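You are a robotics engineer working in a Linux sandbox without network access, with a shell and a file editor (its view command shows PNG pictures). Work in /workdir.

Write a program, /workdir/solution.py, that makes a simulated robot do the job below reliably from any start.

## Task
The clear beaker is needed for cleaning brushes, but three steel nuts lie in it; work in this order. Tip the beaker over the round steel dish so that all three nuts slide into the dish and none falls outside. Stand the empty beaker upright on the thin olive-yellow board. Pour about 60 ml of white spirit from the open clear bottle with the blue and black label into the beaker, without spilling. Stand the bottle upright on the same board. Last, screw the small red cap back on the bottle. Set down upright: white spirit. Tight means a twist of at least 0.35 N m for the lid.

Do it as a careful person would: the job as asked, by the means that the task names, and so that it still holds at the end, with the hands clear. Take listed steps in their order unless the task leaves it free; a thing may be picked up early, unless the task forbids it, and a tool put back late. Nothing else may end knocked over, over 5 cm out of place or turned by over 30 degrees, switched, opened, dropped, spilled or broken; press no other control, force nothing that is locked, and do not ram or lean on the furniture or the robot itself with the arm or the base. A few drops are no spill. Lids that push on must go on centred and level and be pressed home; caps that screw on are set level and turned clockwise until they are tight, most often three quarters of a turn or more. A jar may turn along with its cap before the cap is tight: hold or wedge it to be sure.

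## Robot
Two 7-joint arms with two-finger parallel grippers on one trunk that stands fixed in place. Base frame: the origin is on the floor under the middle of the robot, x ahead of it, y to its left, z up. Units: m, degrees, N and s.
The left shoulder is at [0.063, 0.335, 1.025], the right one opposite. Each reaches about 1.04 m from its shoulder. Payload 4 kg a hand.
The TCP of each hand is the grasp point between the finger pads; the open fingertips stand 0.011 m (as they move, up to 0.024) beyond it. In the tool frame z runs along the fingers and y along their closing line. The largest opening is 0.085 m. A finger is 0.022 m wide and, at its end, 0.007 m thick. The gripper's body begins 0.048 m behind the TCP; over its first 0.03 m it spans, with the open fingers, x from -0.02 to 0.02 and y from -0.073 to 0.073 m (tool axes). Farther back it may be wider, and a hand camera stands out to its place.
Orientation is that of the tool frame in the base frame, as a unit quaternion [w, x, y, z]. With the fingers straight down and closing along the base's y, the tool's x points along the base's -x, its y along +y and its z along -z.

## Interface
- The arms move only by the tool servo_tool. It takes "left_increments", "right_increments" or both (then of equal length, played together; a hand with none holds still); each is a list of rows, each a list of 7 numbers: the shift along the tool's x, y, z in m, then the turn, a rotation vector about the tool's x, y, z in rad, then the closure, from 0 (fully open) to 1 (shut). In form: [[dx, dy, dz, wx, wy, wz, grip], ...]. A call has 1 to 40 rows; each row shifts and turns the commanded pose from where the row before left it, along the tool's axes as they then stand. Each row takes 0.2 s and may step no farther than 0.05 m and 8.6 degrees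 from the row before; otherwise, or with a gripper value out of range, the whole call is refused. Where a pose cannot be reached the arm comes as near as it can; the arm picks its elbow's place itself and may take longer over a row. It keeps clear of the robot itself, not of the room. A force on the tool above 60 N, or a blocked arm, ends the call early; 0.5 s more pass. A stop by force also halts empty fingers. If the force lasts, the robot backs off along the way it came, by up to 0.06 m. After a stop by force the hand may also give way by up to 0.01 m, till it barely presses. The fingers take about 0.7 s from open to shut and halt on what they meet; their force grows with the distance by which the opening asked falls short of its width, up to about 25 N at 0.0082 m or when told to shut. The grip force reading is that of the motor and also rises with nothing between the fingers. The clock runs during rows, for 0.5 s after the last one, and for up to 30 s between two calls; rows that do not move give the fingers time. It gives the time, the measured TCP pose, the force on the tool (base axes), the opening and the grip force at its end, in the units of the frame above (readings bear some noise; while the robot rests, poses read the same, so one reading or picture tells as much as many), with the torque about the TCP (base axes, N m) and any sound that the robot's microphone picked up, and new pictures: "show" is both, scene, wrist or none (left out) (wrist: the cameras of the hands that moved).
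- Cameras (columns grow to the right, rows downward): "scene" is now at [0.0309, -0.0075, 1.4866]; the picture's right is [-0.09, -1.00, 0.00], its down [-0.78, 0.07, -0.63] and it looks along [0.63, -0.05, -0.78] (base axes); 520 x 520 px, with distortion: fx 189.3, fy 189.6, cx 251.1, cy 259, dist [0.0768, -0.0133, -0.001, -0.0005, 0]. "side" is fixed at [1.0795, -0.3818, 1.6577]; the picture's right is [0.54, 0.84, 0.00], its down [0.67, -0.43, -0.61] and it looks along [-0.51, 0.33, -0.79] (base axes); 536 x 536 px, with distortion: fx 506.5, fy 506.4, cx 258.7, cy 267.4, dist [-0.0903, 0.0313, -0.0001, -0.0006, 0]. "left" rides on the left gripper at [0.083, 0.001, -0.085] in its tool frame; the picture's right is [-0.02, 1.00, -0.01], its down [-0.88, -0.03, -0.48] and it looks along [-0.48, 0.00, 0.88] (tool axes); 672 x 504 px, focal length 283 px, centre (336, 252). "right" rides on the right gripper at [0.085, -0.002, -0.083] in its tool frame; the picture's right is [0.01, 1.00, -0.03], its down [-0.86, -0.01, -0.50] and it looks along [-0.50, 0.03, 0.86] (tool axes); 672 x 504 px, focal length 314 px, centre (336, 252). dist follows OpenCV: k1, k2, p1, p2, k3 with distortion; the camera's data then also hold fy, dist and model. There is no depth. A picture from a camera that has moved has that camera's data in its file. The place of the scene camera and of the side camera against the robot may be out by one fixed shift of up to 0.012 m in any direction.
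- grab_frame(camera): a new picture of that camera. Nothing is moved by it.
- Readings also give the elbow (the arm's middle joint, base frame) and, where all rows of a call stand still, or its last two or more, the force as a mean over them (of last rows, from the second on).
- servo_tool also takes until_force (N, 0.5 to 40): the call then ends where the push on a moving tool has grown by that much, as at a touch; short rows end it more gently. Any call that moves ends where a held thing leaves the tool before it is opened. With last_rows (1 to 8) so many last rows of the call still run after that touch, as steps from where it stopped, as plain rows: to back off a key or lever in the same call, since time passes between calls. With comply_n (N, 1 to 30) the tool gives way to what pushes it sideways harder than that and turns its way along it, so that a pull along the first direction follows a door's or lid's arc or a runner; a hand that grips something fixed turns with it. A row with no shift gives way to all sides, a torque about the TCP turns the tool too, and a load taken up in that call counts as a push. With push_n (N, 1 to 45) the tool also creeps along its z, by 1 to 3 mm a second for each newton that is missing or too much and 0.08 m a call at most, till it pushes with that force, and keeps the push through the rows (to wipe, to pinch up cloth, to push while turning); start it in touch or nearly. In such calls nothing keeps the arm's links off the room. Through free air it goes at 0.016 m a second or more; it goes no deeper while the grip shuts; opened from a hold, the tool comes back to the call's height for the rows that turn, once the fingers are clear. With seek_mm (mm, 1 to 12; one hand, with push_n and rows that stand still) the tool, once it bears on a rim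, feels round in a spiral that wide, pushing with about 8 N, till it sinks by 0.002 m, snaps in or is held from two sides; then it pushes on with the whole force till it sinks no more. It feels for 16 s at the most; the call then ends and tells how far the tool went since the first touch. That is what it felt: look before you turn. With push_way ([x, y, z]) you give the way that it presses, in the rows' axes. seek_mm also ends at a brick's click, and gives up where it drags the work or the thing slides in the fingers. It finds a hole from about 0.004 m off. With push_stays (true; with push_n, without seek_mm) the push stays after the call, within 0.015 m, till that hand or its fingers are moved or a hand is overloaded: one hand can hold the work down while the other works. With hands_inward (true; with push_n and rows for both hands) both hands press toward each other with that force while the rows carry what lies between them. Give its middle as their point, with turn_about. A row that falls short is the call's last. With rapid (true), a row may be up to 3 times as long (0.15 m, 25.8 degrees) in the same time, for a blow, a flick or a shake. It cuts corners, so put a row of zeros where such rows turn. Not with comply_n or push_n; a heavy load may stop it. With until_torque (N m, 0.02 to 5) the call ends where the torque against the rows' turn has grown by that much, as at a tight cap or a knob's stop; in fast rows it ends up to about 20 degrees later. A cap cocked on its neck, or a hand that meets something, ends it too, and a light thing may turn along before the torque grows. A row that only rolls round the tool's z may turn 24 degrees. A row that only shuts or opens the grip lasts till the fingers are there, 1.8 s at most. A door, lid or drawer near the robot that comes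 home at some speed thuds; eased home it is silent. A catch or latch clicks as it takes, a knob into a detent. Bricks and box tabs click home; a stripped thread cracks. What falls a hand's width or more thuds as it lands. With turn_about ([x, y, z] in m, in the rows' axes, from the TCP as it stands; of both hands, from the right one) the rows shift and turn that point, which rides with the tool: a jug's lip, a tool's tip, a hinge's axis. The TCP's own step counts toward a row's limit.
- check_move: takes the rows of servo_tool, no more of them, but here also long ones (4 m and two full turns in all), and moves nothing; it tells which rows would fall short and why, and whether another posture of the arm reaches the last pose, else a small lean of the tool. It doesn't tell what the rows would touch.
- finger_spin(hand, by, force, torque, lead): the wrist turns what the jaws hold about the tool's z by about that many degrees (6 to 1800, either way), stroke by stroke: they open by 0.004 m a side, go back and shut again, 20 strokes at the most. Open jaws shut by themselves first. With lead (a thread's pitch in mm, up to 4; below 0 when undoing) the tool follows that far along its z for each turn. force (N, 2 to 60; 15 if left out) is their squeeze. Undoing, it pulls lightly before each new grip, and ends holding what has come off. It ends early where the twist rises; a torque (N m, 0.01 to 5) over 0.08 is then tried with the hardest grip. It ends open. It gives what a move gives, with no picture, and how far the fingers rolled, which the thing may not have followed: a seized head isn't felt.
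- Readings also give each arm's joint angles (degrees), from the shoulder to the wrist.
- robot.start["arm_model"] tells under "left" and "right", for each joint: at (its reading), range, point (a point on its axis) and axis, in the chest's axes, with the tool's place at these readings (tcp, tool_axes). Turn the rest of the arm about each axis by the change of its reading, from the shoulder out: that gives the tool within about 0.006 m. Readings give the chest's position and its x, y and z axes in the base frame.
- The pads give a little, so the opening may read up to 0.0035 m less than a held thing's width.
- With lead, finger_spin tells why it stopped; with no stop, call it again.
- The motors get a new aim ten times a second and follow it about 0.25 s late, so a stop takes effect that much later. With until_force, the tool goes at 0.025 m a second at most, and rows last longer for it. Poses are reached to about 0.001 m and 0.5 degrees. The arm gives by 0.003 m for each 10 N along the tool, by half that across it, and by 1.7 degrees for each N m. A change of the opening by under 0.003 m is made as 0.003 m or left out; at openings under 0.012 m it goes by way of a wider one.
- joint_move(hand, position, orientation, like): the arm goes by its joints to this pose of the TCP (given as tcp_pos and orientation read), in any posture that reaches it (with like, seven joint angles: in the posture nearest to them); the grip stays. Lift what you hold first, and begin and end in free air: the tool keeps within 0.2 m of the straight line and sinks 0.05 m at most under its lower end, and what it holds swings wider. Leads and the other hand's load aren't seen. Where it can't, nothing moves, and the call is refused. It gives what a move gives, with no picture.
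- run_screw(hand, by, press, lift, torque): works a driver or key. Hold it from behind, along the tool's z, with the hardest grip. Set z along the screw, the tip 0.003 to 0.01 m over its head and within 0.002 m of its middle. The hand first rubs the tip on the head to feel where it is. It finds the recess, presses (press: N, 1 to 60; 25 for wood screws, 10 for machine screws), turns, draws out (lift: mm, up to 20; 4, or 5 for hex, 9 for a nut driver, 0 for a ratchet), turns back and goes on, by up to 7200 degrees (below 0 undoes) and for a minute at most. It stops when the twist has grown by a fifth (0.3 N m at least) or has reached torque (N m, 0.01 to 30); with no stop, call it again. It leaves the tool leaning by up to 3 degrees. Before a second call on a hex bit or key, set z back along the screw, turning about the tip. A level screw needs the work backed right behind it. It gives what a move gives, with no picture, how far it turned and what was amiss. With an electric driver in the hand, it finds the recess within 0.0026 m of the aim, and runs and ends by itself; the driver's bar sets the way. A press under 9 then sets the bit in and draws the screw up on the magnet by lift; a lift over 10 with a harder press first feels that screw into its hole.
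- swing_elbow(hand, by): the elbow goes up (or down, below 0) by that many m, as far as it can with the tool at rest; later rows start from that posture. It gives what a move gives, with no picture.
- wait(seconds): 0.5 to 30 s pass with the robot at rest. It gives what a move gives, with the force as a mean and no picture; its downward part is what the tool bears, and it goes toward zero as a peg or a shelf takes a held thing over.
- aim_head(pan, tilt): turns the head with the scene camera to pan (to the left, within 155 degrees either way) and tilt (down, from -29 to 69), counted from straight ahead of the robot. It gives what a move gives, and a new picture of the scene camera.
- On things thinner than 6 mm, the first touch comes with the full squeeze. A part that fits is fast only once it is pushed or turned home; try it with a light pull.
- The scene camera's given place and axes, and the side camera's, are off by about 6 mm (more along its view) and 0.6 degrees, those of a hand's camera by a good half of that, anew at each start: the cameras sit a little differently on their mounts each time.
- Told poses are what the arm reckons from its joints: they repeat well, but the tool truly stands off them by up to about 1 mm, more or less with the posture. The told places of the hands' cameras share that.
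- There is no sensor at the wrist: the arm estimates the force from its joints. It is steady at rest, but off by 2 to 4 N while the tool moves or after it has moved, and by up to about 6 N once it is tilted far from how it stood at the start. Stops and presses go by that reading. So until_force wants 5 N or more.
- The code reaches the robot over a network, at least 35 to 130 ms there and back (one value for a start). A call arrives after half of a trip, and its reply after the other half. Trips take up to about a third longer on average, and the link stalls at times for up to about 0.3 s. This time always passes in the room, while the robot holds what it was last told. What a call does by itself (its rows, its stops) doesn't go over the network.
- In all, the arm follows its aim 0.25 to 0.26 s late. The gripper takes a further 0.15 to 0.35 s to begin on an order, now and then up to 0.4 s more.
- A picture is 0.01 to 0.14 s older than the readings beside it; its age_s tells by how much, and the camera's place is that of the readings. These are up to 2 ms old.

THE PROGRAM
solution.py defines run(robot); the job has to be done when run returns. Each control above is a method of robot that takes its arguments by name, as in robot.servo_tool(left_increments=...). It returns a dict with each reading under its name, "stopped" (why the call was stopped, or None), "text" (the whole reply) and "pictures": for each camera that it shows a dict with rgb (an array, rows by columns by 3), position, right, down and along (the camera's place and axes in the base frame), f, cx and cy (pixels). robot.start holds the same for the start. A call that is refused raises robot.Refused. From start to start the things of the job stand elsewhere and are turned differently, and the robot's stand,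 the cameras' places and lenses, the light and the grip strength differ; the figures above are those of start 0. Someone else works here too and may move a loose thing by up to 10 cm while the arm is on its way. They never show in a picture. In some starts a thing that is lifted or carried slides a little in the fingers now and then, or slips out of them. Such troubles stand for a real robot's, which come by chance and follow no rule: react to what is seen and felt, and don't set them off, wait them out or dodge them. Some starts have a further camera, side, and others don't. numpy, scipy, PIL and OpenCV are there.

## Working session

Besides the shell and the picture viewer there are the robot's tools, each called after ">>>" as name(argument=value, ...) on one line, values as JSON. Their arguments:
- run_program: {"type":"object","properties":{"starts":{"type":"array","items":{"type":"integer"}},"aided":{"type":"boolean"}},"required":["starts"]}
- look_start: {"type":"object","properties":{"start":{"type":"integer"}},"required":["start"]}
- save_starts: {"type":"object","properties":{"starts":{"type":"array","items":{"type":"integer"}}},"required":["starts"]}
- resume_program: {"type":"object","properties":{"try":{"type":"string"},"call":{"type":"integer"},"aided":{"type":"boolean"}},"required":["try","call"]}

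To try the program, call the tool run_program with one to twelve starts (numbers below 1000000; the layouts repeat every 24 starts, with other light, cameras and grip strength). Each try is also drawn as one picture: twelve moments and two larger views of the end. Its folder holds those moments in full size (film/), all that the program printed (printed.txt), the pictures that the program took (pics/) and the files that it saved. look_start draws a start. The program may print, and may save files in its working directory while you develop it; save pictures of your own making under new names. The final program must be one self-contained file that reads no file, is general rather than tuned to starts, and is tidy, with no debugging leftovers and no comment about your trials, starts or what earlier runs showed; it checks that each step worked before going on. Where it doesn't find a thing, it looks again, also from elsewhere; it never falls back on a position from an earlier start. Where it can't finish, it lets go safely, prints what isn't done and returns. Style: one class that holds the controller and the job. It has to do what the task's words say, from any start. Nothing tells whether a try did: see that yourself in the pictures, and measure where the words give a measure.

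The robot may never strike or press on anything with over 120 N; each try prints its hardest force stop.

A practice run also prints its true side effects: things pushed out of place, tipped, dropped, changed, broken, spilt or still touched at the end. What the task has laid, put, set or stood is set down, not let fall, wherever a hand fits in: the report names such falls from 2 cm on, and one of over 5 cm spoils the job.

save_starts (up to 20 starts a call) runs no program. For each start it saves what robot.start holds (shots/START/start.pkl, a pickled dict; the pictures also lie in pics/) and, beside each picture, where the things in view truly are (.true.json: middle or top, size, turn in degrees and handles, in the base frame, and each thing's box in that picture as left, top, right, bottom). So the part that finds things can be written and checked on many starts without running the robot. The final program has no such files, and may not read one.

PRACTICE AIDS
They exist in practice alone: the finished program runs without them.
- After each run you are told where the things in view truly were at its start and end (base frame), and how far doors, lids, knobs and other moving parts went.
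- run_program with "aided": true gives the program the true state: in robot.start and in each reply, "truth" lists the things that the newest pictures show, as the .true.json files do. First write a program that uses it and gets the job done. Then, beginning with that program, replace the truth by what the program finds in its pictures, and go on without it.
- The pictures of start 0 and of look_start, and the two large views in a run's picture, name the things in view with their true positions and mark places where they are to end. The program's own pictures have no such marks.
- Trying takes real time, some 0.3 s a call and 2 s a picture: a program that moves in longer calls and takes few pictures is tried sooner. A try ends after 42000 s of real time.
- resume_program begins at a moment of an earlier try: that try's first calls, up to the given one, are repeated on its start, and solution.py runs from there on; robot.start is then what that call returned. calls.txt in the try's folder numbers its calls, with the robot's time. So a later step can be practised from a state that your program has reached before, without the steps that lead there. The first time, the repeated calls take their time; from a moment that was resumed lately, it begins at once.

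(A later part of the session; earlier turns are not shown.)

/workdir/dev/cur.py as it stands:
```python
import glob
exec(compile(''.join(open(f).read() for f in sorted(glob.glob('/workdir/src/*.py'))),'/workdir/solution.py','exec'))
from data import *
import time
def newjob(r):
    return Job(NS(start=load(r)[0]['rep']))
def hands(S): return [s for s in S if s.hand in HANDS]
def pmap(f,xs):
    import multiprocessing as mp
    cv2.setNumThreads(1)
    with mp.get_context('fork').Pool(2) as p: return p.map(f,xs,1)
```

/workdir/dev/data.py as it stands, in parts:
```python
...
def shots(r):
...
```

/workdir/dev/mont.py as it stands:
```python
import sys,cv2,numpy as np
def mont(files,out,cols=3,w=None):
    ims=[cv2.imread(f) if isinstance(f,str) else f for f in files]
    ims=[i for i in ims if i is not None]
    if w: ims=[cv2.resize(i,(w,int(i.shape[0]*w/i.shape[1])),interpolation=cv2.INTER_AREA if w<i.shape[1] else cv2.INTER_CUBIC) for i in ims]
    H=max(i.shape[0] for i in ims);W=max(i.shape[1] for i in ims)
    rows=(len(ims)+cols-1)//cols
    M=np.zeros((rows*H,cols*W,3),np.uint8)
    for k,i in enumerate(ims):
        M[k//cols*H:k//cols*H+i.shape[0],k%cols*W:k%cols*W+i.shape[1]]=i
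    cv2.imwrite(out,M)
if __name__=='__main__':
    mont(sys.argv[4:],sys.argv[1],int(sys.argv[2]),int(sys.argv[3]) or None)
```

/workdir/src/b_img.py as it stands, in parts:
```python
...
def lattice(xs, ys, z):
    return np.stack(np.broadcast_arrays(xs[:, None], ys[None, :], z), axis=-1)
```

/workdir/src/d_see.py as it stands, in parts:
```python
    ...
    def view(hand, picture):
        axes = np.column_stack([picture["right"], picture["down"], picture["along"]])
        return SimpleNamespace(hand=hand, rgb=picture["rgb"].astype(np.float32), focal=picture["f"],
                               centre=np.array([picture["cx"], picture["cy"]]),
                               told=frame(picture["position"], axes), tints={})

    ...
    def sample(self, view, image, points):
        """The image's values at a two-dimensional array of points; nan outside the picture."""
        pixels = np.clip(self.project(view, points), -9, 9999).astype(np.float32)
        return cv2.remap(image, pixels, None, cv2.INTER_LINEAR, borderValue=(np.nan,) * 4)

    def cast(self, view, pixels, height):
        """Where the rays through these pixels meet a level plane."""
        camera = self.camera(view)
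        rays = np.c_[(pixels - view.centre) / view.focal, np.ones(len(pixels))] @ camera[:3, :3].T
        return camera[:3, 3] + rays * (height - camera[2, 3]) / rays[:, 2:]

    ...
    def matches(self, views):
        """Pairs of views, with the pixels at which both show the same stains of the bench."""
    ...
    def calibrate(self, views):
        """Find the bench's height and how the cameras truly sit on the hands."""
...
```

```bash
cd /workdir/dev; sed -i 's/centre=np.array(\[picture\["cx"\], picture\["cy"\]\]),/centre=np.array([picture["cx"], picture["cy"]]) - 0.5,/' ../src/d_see.py; cat > t2.py <<'E'
from cur import *
from mont import mont
r=sys.argv[1]
S=hands(shots(r));j=newjob(r)
V=[j.view(s.hand,s.pic) for s in S if s.n==0 or s.tag.startswith('survey')]
for i,v in enumerate(V): v.i=i
j.calibrate(V)
P=list(j.matches(V))
pts=np.array([.45,-.55,j.bench])+.0015*lattice(np.arange(370),np.arange(870),0)
A=[]
for (a,pa),(b,pb) in P:
    X=j.cast(a,pa,j.bench);d=(X-j.cast(b,pb,j.bench))[:,:2]*1e3
    if len(d)>100: print(a.i,b.i,len(d),np.median(d,0).round(1),np.median(np.abs(d-np.median(d,0))).round(2),end=' | ')
    if (a.i,b.i) in((2,3),(2,5),(5,6),(0,4),(1,6),(3,4)):
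        im=np.uint8(np.clip(np.nan_to_num(j.sample(a,a.rgb,pts))*1.5,0,255))[...,::-1].copy()
        for x,e in zip(X,d):
            p=((x[:2]-[.45,-.55])/.0015)[::-1];cv2.line(im,np.int32(p),np.int32(p+6*e[::-1]),(0,0,255),1);cv2.circle(im,np.int32(p),1,(255,0,0))
        A.append(im)
mont(A,'/tmp/a.png',2)
E
python3 t2.py 015_start13
```

```text
0 1 123 [-0.3 -1.9] 0.63 | 0 2 144 [0.2 0. ] 0.84 | 0 5 132 [-0.4 -1. ] 0.8 | 1 2 317 [0.3 1.4] 0.59 | 1 3 178 [-0.6  2.2] 0.57 | 1 4 119 [ 1.  -1.4] 0.43 | 1 5 229 [-0.6  1.1] 0.59 | 1 6 290 [0.6 0. ] 0.57 | 1 7 352 [-0.2  1. ] 0.64 | 2 3 156 [-1.4  0.8] 0.59 | 2 4 112 [ 0.3 -3. ] 0.48 | 2 5 223 [-1.1 -0.3] 0.65 | 2 6 273 [ 0.4 -1.2] 0.61 | 2 7 291 [-0.1 -0. ] 0.66 | 3 4 118 [ 1.7 -3.5] 0.58 | 3 5 198 [ 0.3 -1.2] 0.8 | 3 6 152 [ 1.6 -1.7] 0.46 | 3 7 123 [ 1.2 -0.5] 0.56 | 4 5 141 [-1.2  2.4] 0.54 | 5 6 183 [ 1.7 -0.7] 0.49 | 5 7 133 [1.2 0.4] 0.55 | 6 7 316 [-0.5  1.7] 0.44 | 
```

View /tmp/a.png

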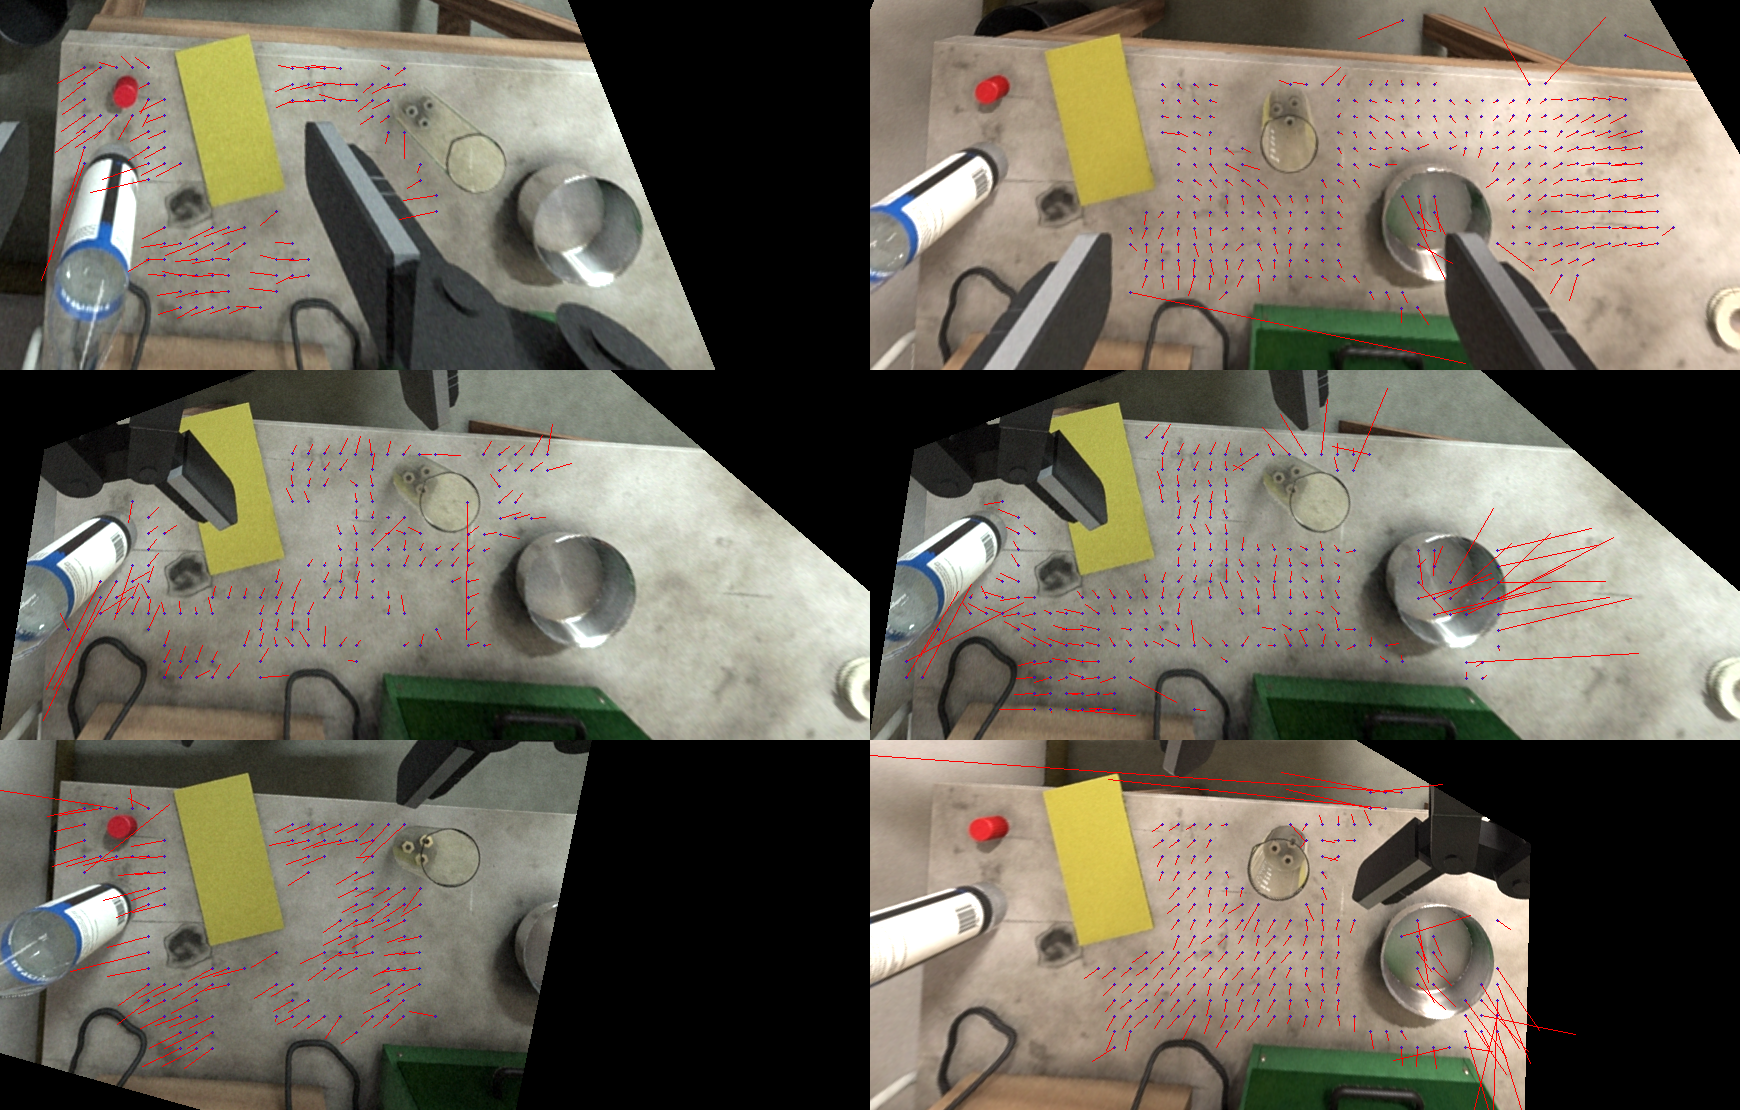

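```bash
cd /workdir && ls src dev runs && wc -l src/*.py
```

```text
dev:
build.sh
cur.py
data.py
e1.py
e2.py
e3.py
e4.py
e5.py
e6.py
e7.py
geo.py
lg.py
lib.py
m1.py
mont.py
state.py
summ.py
summ2.py
t2.py
t_back.py
t_cal.py
t_col.py
t_kin.py
t_q.py
t_tip.py
wrap.py
x1.py

runs:
003_start2
004_start2
005_start2
006_start2
007_start2
008_start2
009_start17
009_start2
010_start2
011_start17
012_start0
012_start9
013_start0
014_start0
015_start1
015_start10
015_start11
015_start12
015_start13
015_start2
015_start3
015_start4
015_start5
015_start6
015_start7
015_start8
016_start14
016_start15
016_start16
016_start17
016_start18
016_start19
016_start20
016_start21
016_start22
016_start23
016_start28
016_start29

src:
a_head.py
b_img.py
c_ctrl.py
d_see.py
e_job.py
  148 src/a_head.py
   26 src/b_img.py
  279 src/c_ctrl.py
  115 src/d_see.py
  294 src/e_job.py
  862 total
```

```bash
cd /workdir && cat src/a_head.py src/b_img.py src/c_ctrl.py
```

```text
"""Empty a beaker into a dish, fill it with 60 ml of white spirit and cap the bottle.

The left hand handles the beaker, watches the pour and steadies the bottle; the right hand
pours and screws the cap on. All places come from the two hand cameras. Lengths are in metres,
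angles in degrees. A pose is a 4 x 4 matrix in the base frame; a thing's own frame lies in the
middle of its foot, with z along its axis.
"""
from itertools import combinations, product
from types import SimpleNamespace

import cv2
import numpy as np
from scipy.ndimage import gaussian_filter1d
from scipy.optimize import least_squares
from scipy.spatial.transform import Rotation, Slerp

HANDS = ("left", "right")
OTHER = {"left": "right", "right": "left"}
UP = np.array([0.0, 0.0, 1.0])

RADIUS = {"beaker": 0.0355, "dish": 0.074, "bottle": 0.038, "cap": 0.0175}
HEIGHT = {"beaker": 0.095, "dish": 0.042, "bottle": 0.243, "cap": 0.022}
BOARD_THICKNESS = 0.004
MOUTH = {"beaker": 0.035, "bottle": 0.0125}
CAP_SEAT = 0.227

JAW_SPAN = 0.085
STAND_OFF = 0.07
CARRY_HEIGHT = 0.018

# Where each hand looks at the bench from: (place, yaw, pitch). It rests at the first.
LOOKOUTS = {
    "right": [((0.50, -0.33, 1.10), 0, 50), ((0.50, -0.10, 1.08), 25, 35),
              ((0.53, -0.12, 1.10), -15, 60)],
    "left": [((0.50, 0.36, 1.08), 0, 50), ((0.52, 0.10, 1.05), -35, 35),
             ((0.55, 0.16, 1.04), 10, 60)]}
# Grasps from the side: (height over the foot, pitch), the best first.
BEAKER_GRASPS = [(0.053, 20), (0.058, 30)]
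BOTTLE_GRASPS = [(0.10, 12), (0.11, 22)]
STEADYING_GRASPS = [(0.085, 12), (0.11, 15), (0.125, 25)]
# Grasps on the cap: (pitch, turn of one stroke).
CAP_GRASPS = [(90, 160), (75, 120), (60, 90), (50, 80), (45, 70), (40, 60)]
# Tipping: (tilt, height of the lip over the receiver's foot, lip short of its middle).
TIP_STAGES = np.array([
    (0, 0.12, 0.11), (30, 0.11, 0.06), (60, 0.092, 0.03), (75, 0.08, 0.022), (90, 0.069, 0.02),
    (100, 0.058, 0.02), (110, 0.05, 0.02), (122, 0.047, 0.02)])
POUR_STAGES = np.array([
    (0, 0.265, 0.11), (30, 0.25, 0.05), (50, 0.195, 0.02), (60, 0.165, 0.014),
    (70, 0.132, 0.014), (78, 0.114, 0.014), (86, 0.112, 0.014), (100, 0.112, 0.014)])

# Spheres (x, y, z, radius) round the wrist, knuckles, fingers and cameras, in the tool frame.
HAND_SPHERES = np.array(
    [[0, 0, z, 0.044] for z in (-0.11, -0.15, -0.19, -0.23, -0.27)]
    + [[0, 0, -0.31, 0.055], [0.088, 0, -0.093, 0.025], [-0.048, 0, -0.095, 0.026]]
    + [[x, side * y, z, r] for side in (-1, 1) for x, y, z, r in (
        (0, 0.053, -0.068, 0.023), (0, 0.055, -0.04, 0.021), (0, 0.047, -0.018, 0.012),
        (0, 0.045, 0.002, 0.011), (0.065, 0.028, -0.15, 0.022))])
# The same for the things that are carried, in their own frames.
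LOAD_SPHERES = {
    name: np.array([[(r - 0.004) * np.cos(a), (r - 0.004) * np.sin(a), z, 0.004]
                    for z, r in rings for a in np.arange(12) * np.pi / 6])
    for name, rings in {
        "beaker": [(z, 0.037) for z in (0.004, 0.026, 0.048, 0.07, 0.091)],
        "bottle": [(0.004, 0.038), (0.05, 0.038), (0.1, 0.038), (0.155, 0.038), (0.18, 0.029),
                   (0.2, 0.02), (0.222, 0.0175), (0.239, 0.014)],
        "cap": [(0.004, 0.0175)]}.items()}


def unit(vector):
    return vector / np.linalg.norm(vector, axis=-1, keepdims=True)


def heading(angle):
    """Level unit vector(s) at this azimuth."""
    angle = np.radians(angle)
    return np.stack([np.cos(angle), np.sin(angle), np.zeros_like(angle)], axis=-1)


def azimuth(vector):
    return np.degrees(np.arctan2(vector[..., 1], vector[..., 0]))


def turn(axis, angle):
    return Rotation.from_rotvec(np.asarray(axis) * angle, degrees=True).as_matrix()


def frame(position, rotation=np.eye(3)):
    pose = np.eye(4)
    pose[:3, :3], pose[:3, 3] = rotation, position
    return pose


def shifted(pose, shift):
    return frame(shift) @ pose


def turned(pose, point, axis, angle):
    """The pose after a turn about an axis through a point."""
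    return frame(point, turn(axis, angle)) @ frame(-point) @ pose


def aim(yaw, pitch):
    """Tool orientation with the camera on top, pointing to yaw and down by pitch."""
    level = np.array([[0.0, 0.0, 1.0], [0.0, -1.0, 0.0], [1.0, 0.0, 0.0]])
    return turn(UP, yaw) @ turn([0, 1, 0], pitch) @ level


def pointing(pose):
    """The yaw of a tool whose jaws close level."""
    return azimuth(pose[:3, 1]) + 90


def backed(pose, distance, rise=0.0):
    """The pose drawn back level from where the fingers point, and raised."""
    return shifted(pose, rise * UP - distance * heading(pointing(pose)))


def carried(pose, points):
    """Points given in the frame(s) of a pose, in the base frame."""
    return points @ np.swapaxes(pose[..., :3, :3], -1, -2) + pose[..., None, :3, 3]


def gap(first, second):
    """Distance and angle between two poses."""
    cosine = (np.sum(first[:3, :3] * second[:3, :3]) - 1) / 2
    return (np.linalg.norm(first[:3, 3] - second[:3, 3]),
            np.degrees(np.arccos(np.clip(cosine, -1, 1))))


def mileage(way, step, swing):
    """Steps of at most this length and angle that it takes to get to each pose of a way."""
    legs = [max(np.max(np.divide(gap(a, b), (step, swing))), 1e-6) for a, b in zip(way, way[1:])]
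    return np.concatenate([[0.0], np.cumsum(legs)])


def between(way, marks, at):
    """Poses interpolated along a way whose own poses lie at the given marks."""
    way, at = np.asarray(way), np.clip(at, marks[0], marks[-1])
    poses = np.tile(np.eye(4), (len(at), 1, 1))
    poses[:, :3, :3] = Slerp(marks, Rotation.from_matrix(way[:, :3, :3]))(at).as_matrix()
    for axis in range(3):
        poses[:, axis, 3] = np.interp(at, marks, way[:, axis, 3])
    return poses


def dense(way):
    marks = mileage(way, 0.015, 8)
    return between(way, marks, np.linspace(0, marks[-1], int(marks[-1]) + 2))


def blurred(image, sigma):
    return cv2.GaussianBlur(image, (0, 0), sigma)


def ramp(value, low, high):
    return np.clip((value - low) / (high - low), 0, 1)


def tint(rgb, colour):
    """How well each pixel of a picture, scaled to the bench's colour, matches a colour."""
    red, green, blue = np.moveaxis(np.log(blurred(rgb, 0.8) + 0.05), -1, 0)
    if colour == "red":
        return ramp(red - green, 0.3, 0.8)
    if colour == "blue":
        return ramp(blue - red, 0.2, 0.8)
    if colour == "green":
        return ramp(green - red, 0.25, 0.55) * (green > blue)
    if colour == "olive":
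        return ramp(green - blue - 1.5 * np.maximum(np.abs(red - green) - 0.1, 0), 0.05, 0.3)
    return (red + green) / 2


def lattice(xs, ys, z):
    return np.stack(np.broadcast_arrays(xs[:, None], ys[None, :], z), axis=-1)


class Job:
    """The arms' controller, the perception and the steps of the job.

    A thing that isn't found raises LookupError, a move or grip that fails RuntimeError.
    """

    def __init__(self, robot):
        self.robot = robot
        self.now = robot.start
        model = robot.start["arm_model"]
        joints = np.array(model["left"]["point"] + [model["left"]["tcp"]])
        self.links = np.linalg.norm(np.diff(joints[1::2], axis=0), axis=1)
        chest = np.array(robot.start["chest position"])
        self.shoulder = {hand: chest + model[hand]["point"][1] for hand in HANDS}
        self.sense = {hand: -np.sign(model[hand]["axis"][0][2]) for hand in HANDS}
        self.goal = {hand: self.pose(hand) for hand in HANDS}
        self.opening = dict.fromkeys(HANDS, JAW_SPAN)
        self.load = dict.fromkeys(HANDS)
        self.mount_error = {hand: np.zeros(6) for hand in HANDS}
        self.white = {}
        self.bench = None
        self.back = None
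        self.board = None
        self.at = {}

    # ---------------------------------------------------------------- controller

    def pose(self, hand):
        w, x, y, z = self.now[f"{hand}_orientation"]
        return frame(self.now[f"{hand}_tcp_pos"], Rotation.from_quat([x, y, z, w]).as_matrix())

    def rows(self, hand, poses):
        """Rows of servo_tool that lead from the commanded pose through these poses."""
        poses = np.concatenate([[self.goal[hand]], poses])
        steps = np.linalg.inv(poses[:-1]) @ poses[1:]
        closure = np.full(len(steps), np.clip(1 - self.opening[hand] / JAW_SPAN, 0, 1))
        turns = Rotation.from_matrix(steps[:, :3, :3]).as_rotvec()
        return np.column_stack([steps[:, :3, 3], turns, closure]).tolist()

    def servo(self, hand, poses, **options):
        """One call with a row for each pose. Tells whether it ran to its end."""
        options[f"{hand}_increments"] = self.rows(hand, poses)
        self.now = self.robot.servo_tool(**options)
        short = any("out of reach" in key for key in self.now)
        self.goal[hand] = self.pose(hand) if short or self.now["stopped"] else poses[-1]
        if short and gap(self.goal[hand], poses[-1])[0] > 0.008:
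            raise RuntimeError(f"the {hand} arm cannot reach far enough")
        return not self.now["stopped"]

    def move(self, hand, way, step=0.025, swing=6.0):
        """Follow a way through free air, starting and stopping gently."""
        way = [self.goal[hand], *way]
        marks = mileage(way, step, swing)
        ends = np.linspace(0, marks[-1], int(marks[-1] // 38) + 2)
        for begin, end in zip(ends, ends[1:]):
            count = int(np.ceil(end - begin)) + 2
            rank = np.arange(1, count + 1)
            progress = np.cumsum(np.minimum(3, np.minimum(rank, rank[::-1])))
            at = begin + (end - begin) * progress / progress[-1]
            if not self.servo(hand, between(way, marks, at)):
                raise RuntimeError(self.now["stopped"])

    def settle(self, hand, pose):
        """Go the last few millimetres to a pose and take out the remaining error."""
        self.move(hand, [pose], step=0.012)
        distance, angle = gap(self.pose(hand), pose)
        if distance > 0.0012 or angle > 0.8:
            self.goal[hand] = self.pose(hand)
            self.move(hand, [pose], step=0.012)

    def swing_to(self, hand, pose):
        """Go to a pose by the joints, which also unwinds the arm."""
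        x, y, z, w = Rotation.from_matrix(pose[:3, :3]).as_quat().tolist()
        try:
            self.now = self.robot.joint_move(
                hand=hand, position=pose[:3, 3].tolist(), orientation=[w, x, y, z],
                like=self.posture(hand, pose[None])[0][0].tolist())
        except self.robot.Refused:
            self.move(hand, [pose])
        self.goal[hand] = self.pose(hand) if self.now["stopped"] else pose
        if self.now["stopped"]:
            raise RuntimeError(self.now["stopped"])

    def lower(self, hand, depth, force=6.0):
        """Go down until something bears the hand or its load. Tells whether something did."""
        drops = np.arange(0.002, depth + 0.001, 0.002)
        poses = [shifted(self.goal[hand], -drop * UP) for drop in drops]
        return not self.servo(hand, poses, until_force=force)

    def jaws(self, hand, opening):
        """Ask for an opening; gives the opening and the grip force that result."""
        self.opening[hand] = opening
        self.servo(hand, [self.goal[hand]] * 3)
        return self.now[f"{hand}_grip_width"], self.now[f"{hand}_grip_force"]

    def squeeze(self, hand, force):
        """Close on the thin-walled bottle in small steps, to about this grip force."""
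        size = 2 * RADIUS["bottle"]
        width, felt = self.jaws(hand, min(self.opening[hand], size - 0.0075))
        while felt < force - 2.5 and width > size - 0.0095:
            more = np.clip((force - felt) / 2000, 0.0031, 0.005)
            width, felt = self.jaws(hand, self.opening[hand] - more)
        if felt < 6:
            raise RuntimeError("the bottle is not between the fingers")

    def pinch(self, hand, name, opening):
        width, felt = self.jaws(hand, opening)
        if abs(width - 2 * RADIUS[name]) > 0.005 or felt < 6:
            raise RuntimeError(f"the {name} is not between the fingers")

    # ---------------------------------------------------------------- planning

    def posture(self, hand, poses):
        """Elbow-up joint angles along these poses, and the wrist's distance from the shoulder."""
        upper, fore, tool = self.links
        wrist = poses[:, :3, 3] - tool * poses[:, :3, 2] - self.shoulder[hand]
        reach = np.linalg.norm(wrist, axis=1)
        bend = np.arccos(np.clip((reach**2 - upper**2 - fore**2) / (2 * upper * fore), -1, 1))
        lean = (np.arccos(wrist[:, 2] / reach)
                - np.arctan2(fore * np.sin(bend), upper + fore * np.cos(bend)))
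        pan = np.radians(azimuth(wrist))
        forearm = Rotation.from_euler("ZYZ", np.c_[pan, lean + bend, np.full(len(pan), np.pi)])
        rest = forearm.inv().as_matrix() @ poses[:, :3, :3]
        side = -1 if rest[0, 0, 2] < rest[0, 2, 0] else 1
        roll = np.arctan2(side * rest[:, 1, 2], side * rest[:, 0, 2])
        flex = -side * np.arccos(np.clip(rest[:, 2, 2], -1, 1))
        spin = np.arctan2(side * rest[:, 2, 1], -side * rest[:, 2, 0])
        sense = self.sense[hand]
        joints = np.c_[-sense * pan, lean, 0 * pan, bend, sense * roll, flex, sense * spin]
        return np.degrees(joints), reach

    def forward(self, hand, joints):
        """Tool poses for rows of joint angles, good to about two centimetres."""
        sense = self.sense[hand]
        joints = joints * [-sense, 1, sense, 1, sense, 1, sense]
        rotation, position = Rotation.identity(), self.shoulder[hand]
        for index, length in enumerate(self.links):
            rotation *= Rotation.from_euler("ZY", joints[:, 2 * index:2 * index + 2], degrees=True)
            position = position + rotation.apply(length * UP)
        rotation *= Rotation.from_euler("Z", joints[:, 6:] + 180, degrees=True)
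        return np.array([frame(*pair) for pair in zip(position, rotation.as_matrix())])

    def body(self, hand, load):
        """Spheres round a hand and its load, in the tool frame."""
        spheres = HAND_SPHERES.copy()
        if load is None:
            return spheres
        own = LOAD_SPHERES[load.name]
        return np.vstack([spheres, np.c_[carried(load.seat, own[:, :3]), own[:, 3]]])

    def crowding(self, hand, poses, load=None, ignore=(), floor=0.016):
        """How far the hand and its load come too near to things, at the worst of these poses."""
        spheres = self.body(hand, load)
        points, radii = carried(poses, spheres[:, :3]), spheres[:, 3]
        height = points[..., 2] - radii - self.bench
        normal, limit = self.back
        lacks = [floor - height[:, :len(HAND_SPHERES)].min(), 0.005 - height.min(),
                 0.02 - (limit - points @ normal - radii).min()]
        for name, foot in self.at.items():
            if name not in ignore:
                out = np.linalg.norm(points[..., :2] - foot[:2], axis=-1) - RADIUS[name]
                over = points[..., 2] - foot[2] - HEIGHT[name]
                distance = (np.hypot(np.maximum(out, 0), np.maximum(over, 0))
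                            + np.minimum(np.maximum(out, over), 0))
                lacks.append(0.02 - (distance - radii).min())
        others = self.body(OTHER[hand], self.load[OTHER[hand]])
        centres = carried(self.goal[OTHER[hand]], others[:, :3])
        apart = np.linalg.norm(points[:, :, None] - centres, axis=-1)
        lacks.append(0.03 - (apart - radii[:, None] - others[:, 3]).min())
        return np.sum((np.maximum(lacks, 0) / 0.01) ** 2)

    def strain(self, hand, poses):
        """How near the arm comes to its joints' ends or to a straight wrist at these poses."""
        joints, reach = self.posture(hand, poses)
        roll, flex, spin = np.abs(np.unwrap(joints[:, 4:].T, period=360))
        lacks = [(0.29 - reach.min()) / 0.015, (reach.max() - 0.69) / 0.015,
                 (flex.max() - 103) / 5, (32 - flex.min()) / 12,
                 (roll.max() - 125) / 20, (spin.max() - 140) / 10]
        return np.sum(np.maximum(lacks, 0) ** 2)

    def cost(self, hand, way, load=None, **allowances):
        poses = np.asarray(way)
        return self.strain(hand, poses) + self.crowding(hand, poses, load, **allowances)

    def bearing(self, hand, point):
        return azimuth(point - self.shoulder[hand])

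    def travel(self, hand, pose):
        """Go to a pose by the joints, rising first and coming down last as far as is needed."""
        start, load = self.goal[hand], self.load[hand]
        now = np.array(self.now[f"{hand}_joint angles"])

        def price(rises):
            first, last = shifted(start, rises[0] * UP), shifted(pose, rises[1] * UP)
            arc = self.forward(hand, np.linspace(now, self.posture(hand, last[None])[0][0], 16))
            arc[:, :3, 3] += np.linspace((first - arc[0])[:3, 3], (last - arc[-1])[:3, 3], 16)
            return (self.cost(hand, dense([start, first]), load) + 2 * sum(rises)
                    + 2 * self.crowding(hand, arc, load) + self.cost(hand, dense([last, pose]), load))

        before, after = min(product((0, 0.05, 0.12, 0.2, 0.3), repeat=2), key=price)
        if before:
            self.move(hand, [shifted(start, before * UP)])
        self.swing_to(hand, shifted(pose, after * UP))
        if after:
            self.move(hand, [pose])

    def route(self, hand, start, end):
        """The best way and its cost for carrying the hand's load upright between two poses."""
        outward = heading(self.bearing(hand, (start + end)[:3, 3] / 2))
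        share = np.linspace(0, 1, 13)
        plans = []
        for rise, bulge in product((0, 0.02, 0.05, 0.11), (0, 0.04, -0.04, 0.09, -0.09, -0.14)):
            middle = between([start, end], [0, 1], share)
            middle[:, :3, 3] += bulge * np.sin(np.pi * share)[:, None] * outward
            if rise:
                floor = min(start[2, 3], end[2, 3]) + rise
                middle[:, 2, 3] = np.maximum(middle[:, 2, 3], floor)
            way = [start, *middle, end]
            price = self.cost(hand, dense(way), self.load[hand]) + 6 * rise + 2 * abs(bulge)
            plans.append((price, way))
        return min(plans, key=lambda plan: plan[0])

    def side_grasp(self, hand, name, foot, styles):
        """The best grasp from the side on a thing, among these (height, pitch) styles."""
        plans = []
        for (rank, (height, pitch)), skew in product(enumerate(styles), range(-60, 61, 10)):
            grasp = frame(foot + height * UP, aim(self.bearing(hand, foot) + skew, pitch))
            way = [grasp, backed(grasp, STAND_OFF / 2), backed(grasp, STAND_OFF),
                   self.overlook(grasp)]
            price = self.cost(hand, way, ignore=[name]) + (skew / 60) ** 2 + 0.3 * rank
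            plans.append((price, grasp))
        return min(plans, key=lambda plan: plan[0])[1]

    @staticmethod
    def overlook(grasp):
        """A pose behind and above a side grasp, from which the camera sees the whole thing."""
        pose = backed(grasp, STAND_OFF + 0.03, 0.11)
        return turned(pose, pose[:3, 3], pose[:3, 1], -12)

    def upright(self, hand, foot, yaw):
        """Tool pose that holds the load upright on this spot, the fingers pointing to yaw."""
        tool = np.linalg.inv(self.load[hand].seat)
        return frame(foot, turn(UP, yaw - pointing(tool))) @ tool

    def tilted(self, hand, target, stage, side, yaw):
        """Tool pose that holds the load tilted toward a target, the fingers pointing to yaw.

        The stage is the tilt, the lip's height over the target and how far short of it the
        lip stays. The load leans to the azimuth side, counted from the fingers.
        """
        tilt, height, short = stage
        name, tool = self.load[hand].name, np.linalg.inv(self.load[hand].seat)
        lip = HEIGHT[name] * UP + MOUTH[name] * heading(0)
        tool = frame(-lip, turn(UP, -pointing(tool) - side)) @ tool
        tool = frame(-short * heading(0), turn([0, 1, 0], tilt)) @ tool
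        return frame(target + height * UP, turn(UP, yaw - azimuth(tool[:3, 2]))) @ tool

    def tipping(self, hand, name, stages, sides):
        """The best (side, yaw) for tipping the hand's load over a thing."""
        target, plans = self.at[name], []
        for (rank, side), skew in product(enumerate(sides), range(-50, 51, 10)):
            style = side, self.bearing(hand, target) + skew
            way = np.array([self.tilted(hand, target, stage, *style) for stage in stages])
            price = self.cost(hand, way, self.load[hand], ignore=[name]) + self.crowding(hand, way)
            plans.append((price + (skew / 60) ** 2 + 0.2 * rank, style, way))
        for _, style, way in sorted(plans, key=lambda plan: plan[0])[:12]:
            if self.reachable(hand, way):
                return style
        raise RuntimeError(f"the arm cannot tip its load over the {name}")

    def reachable(self, hand, way):
        """Ask the robot whether the arm can follow a way from where it is."""
        way = [self.goal[hand], *way]
        marks = mileage(way, 0.03, 10)
        rows = self.rows(hand, between(way, marks, np.linspace(0, marks[-1], 41)[1:]))
        reply = self.robot.check_move(**{f"{hand}_increments": rows})
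        return not any("would fall short" in key for key in reply)
```

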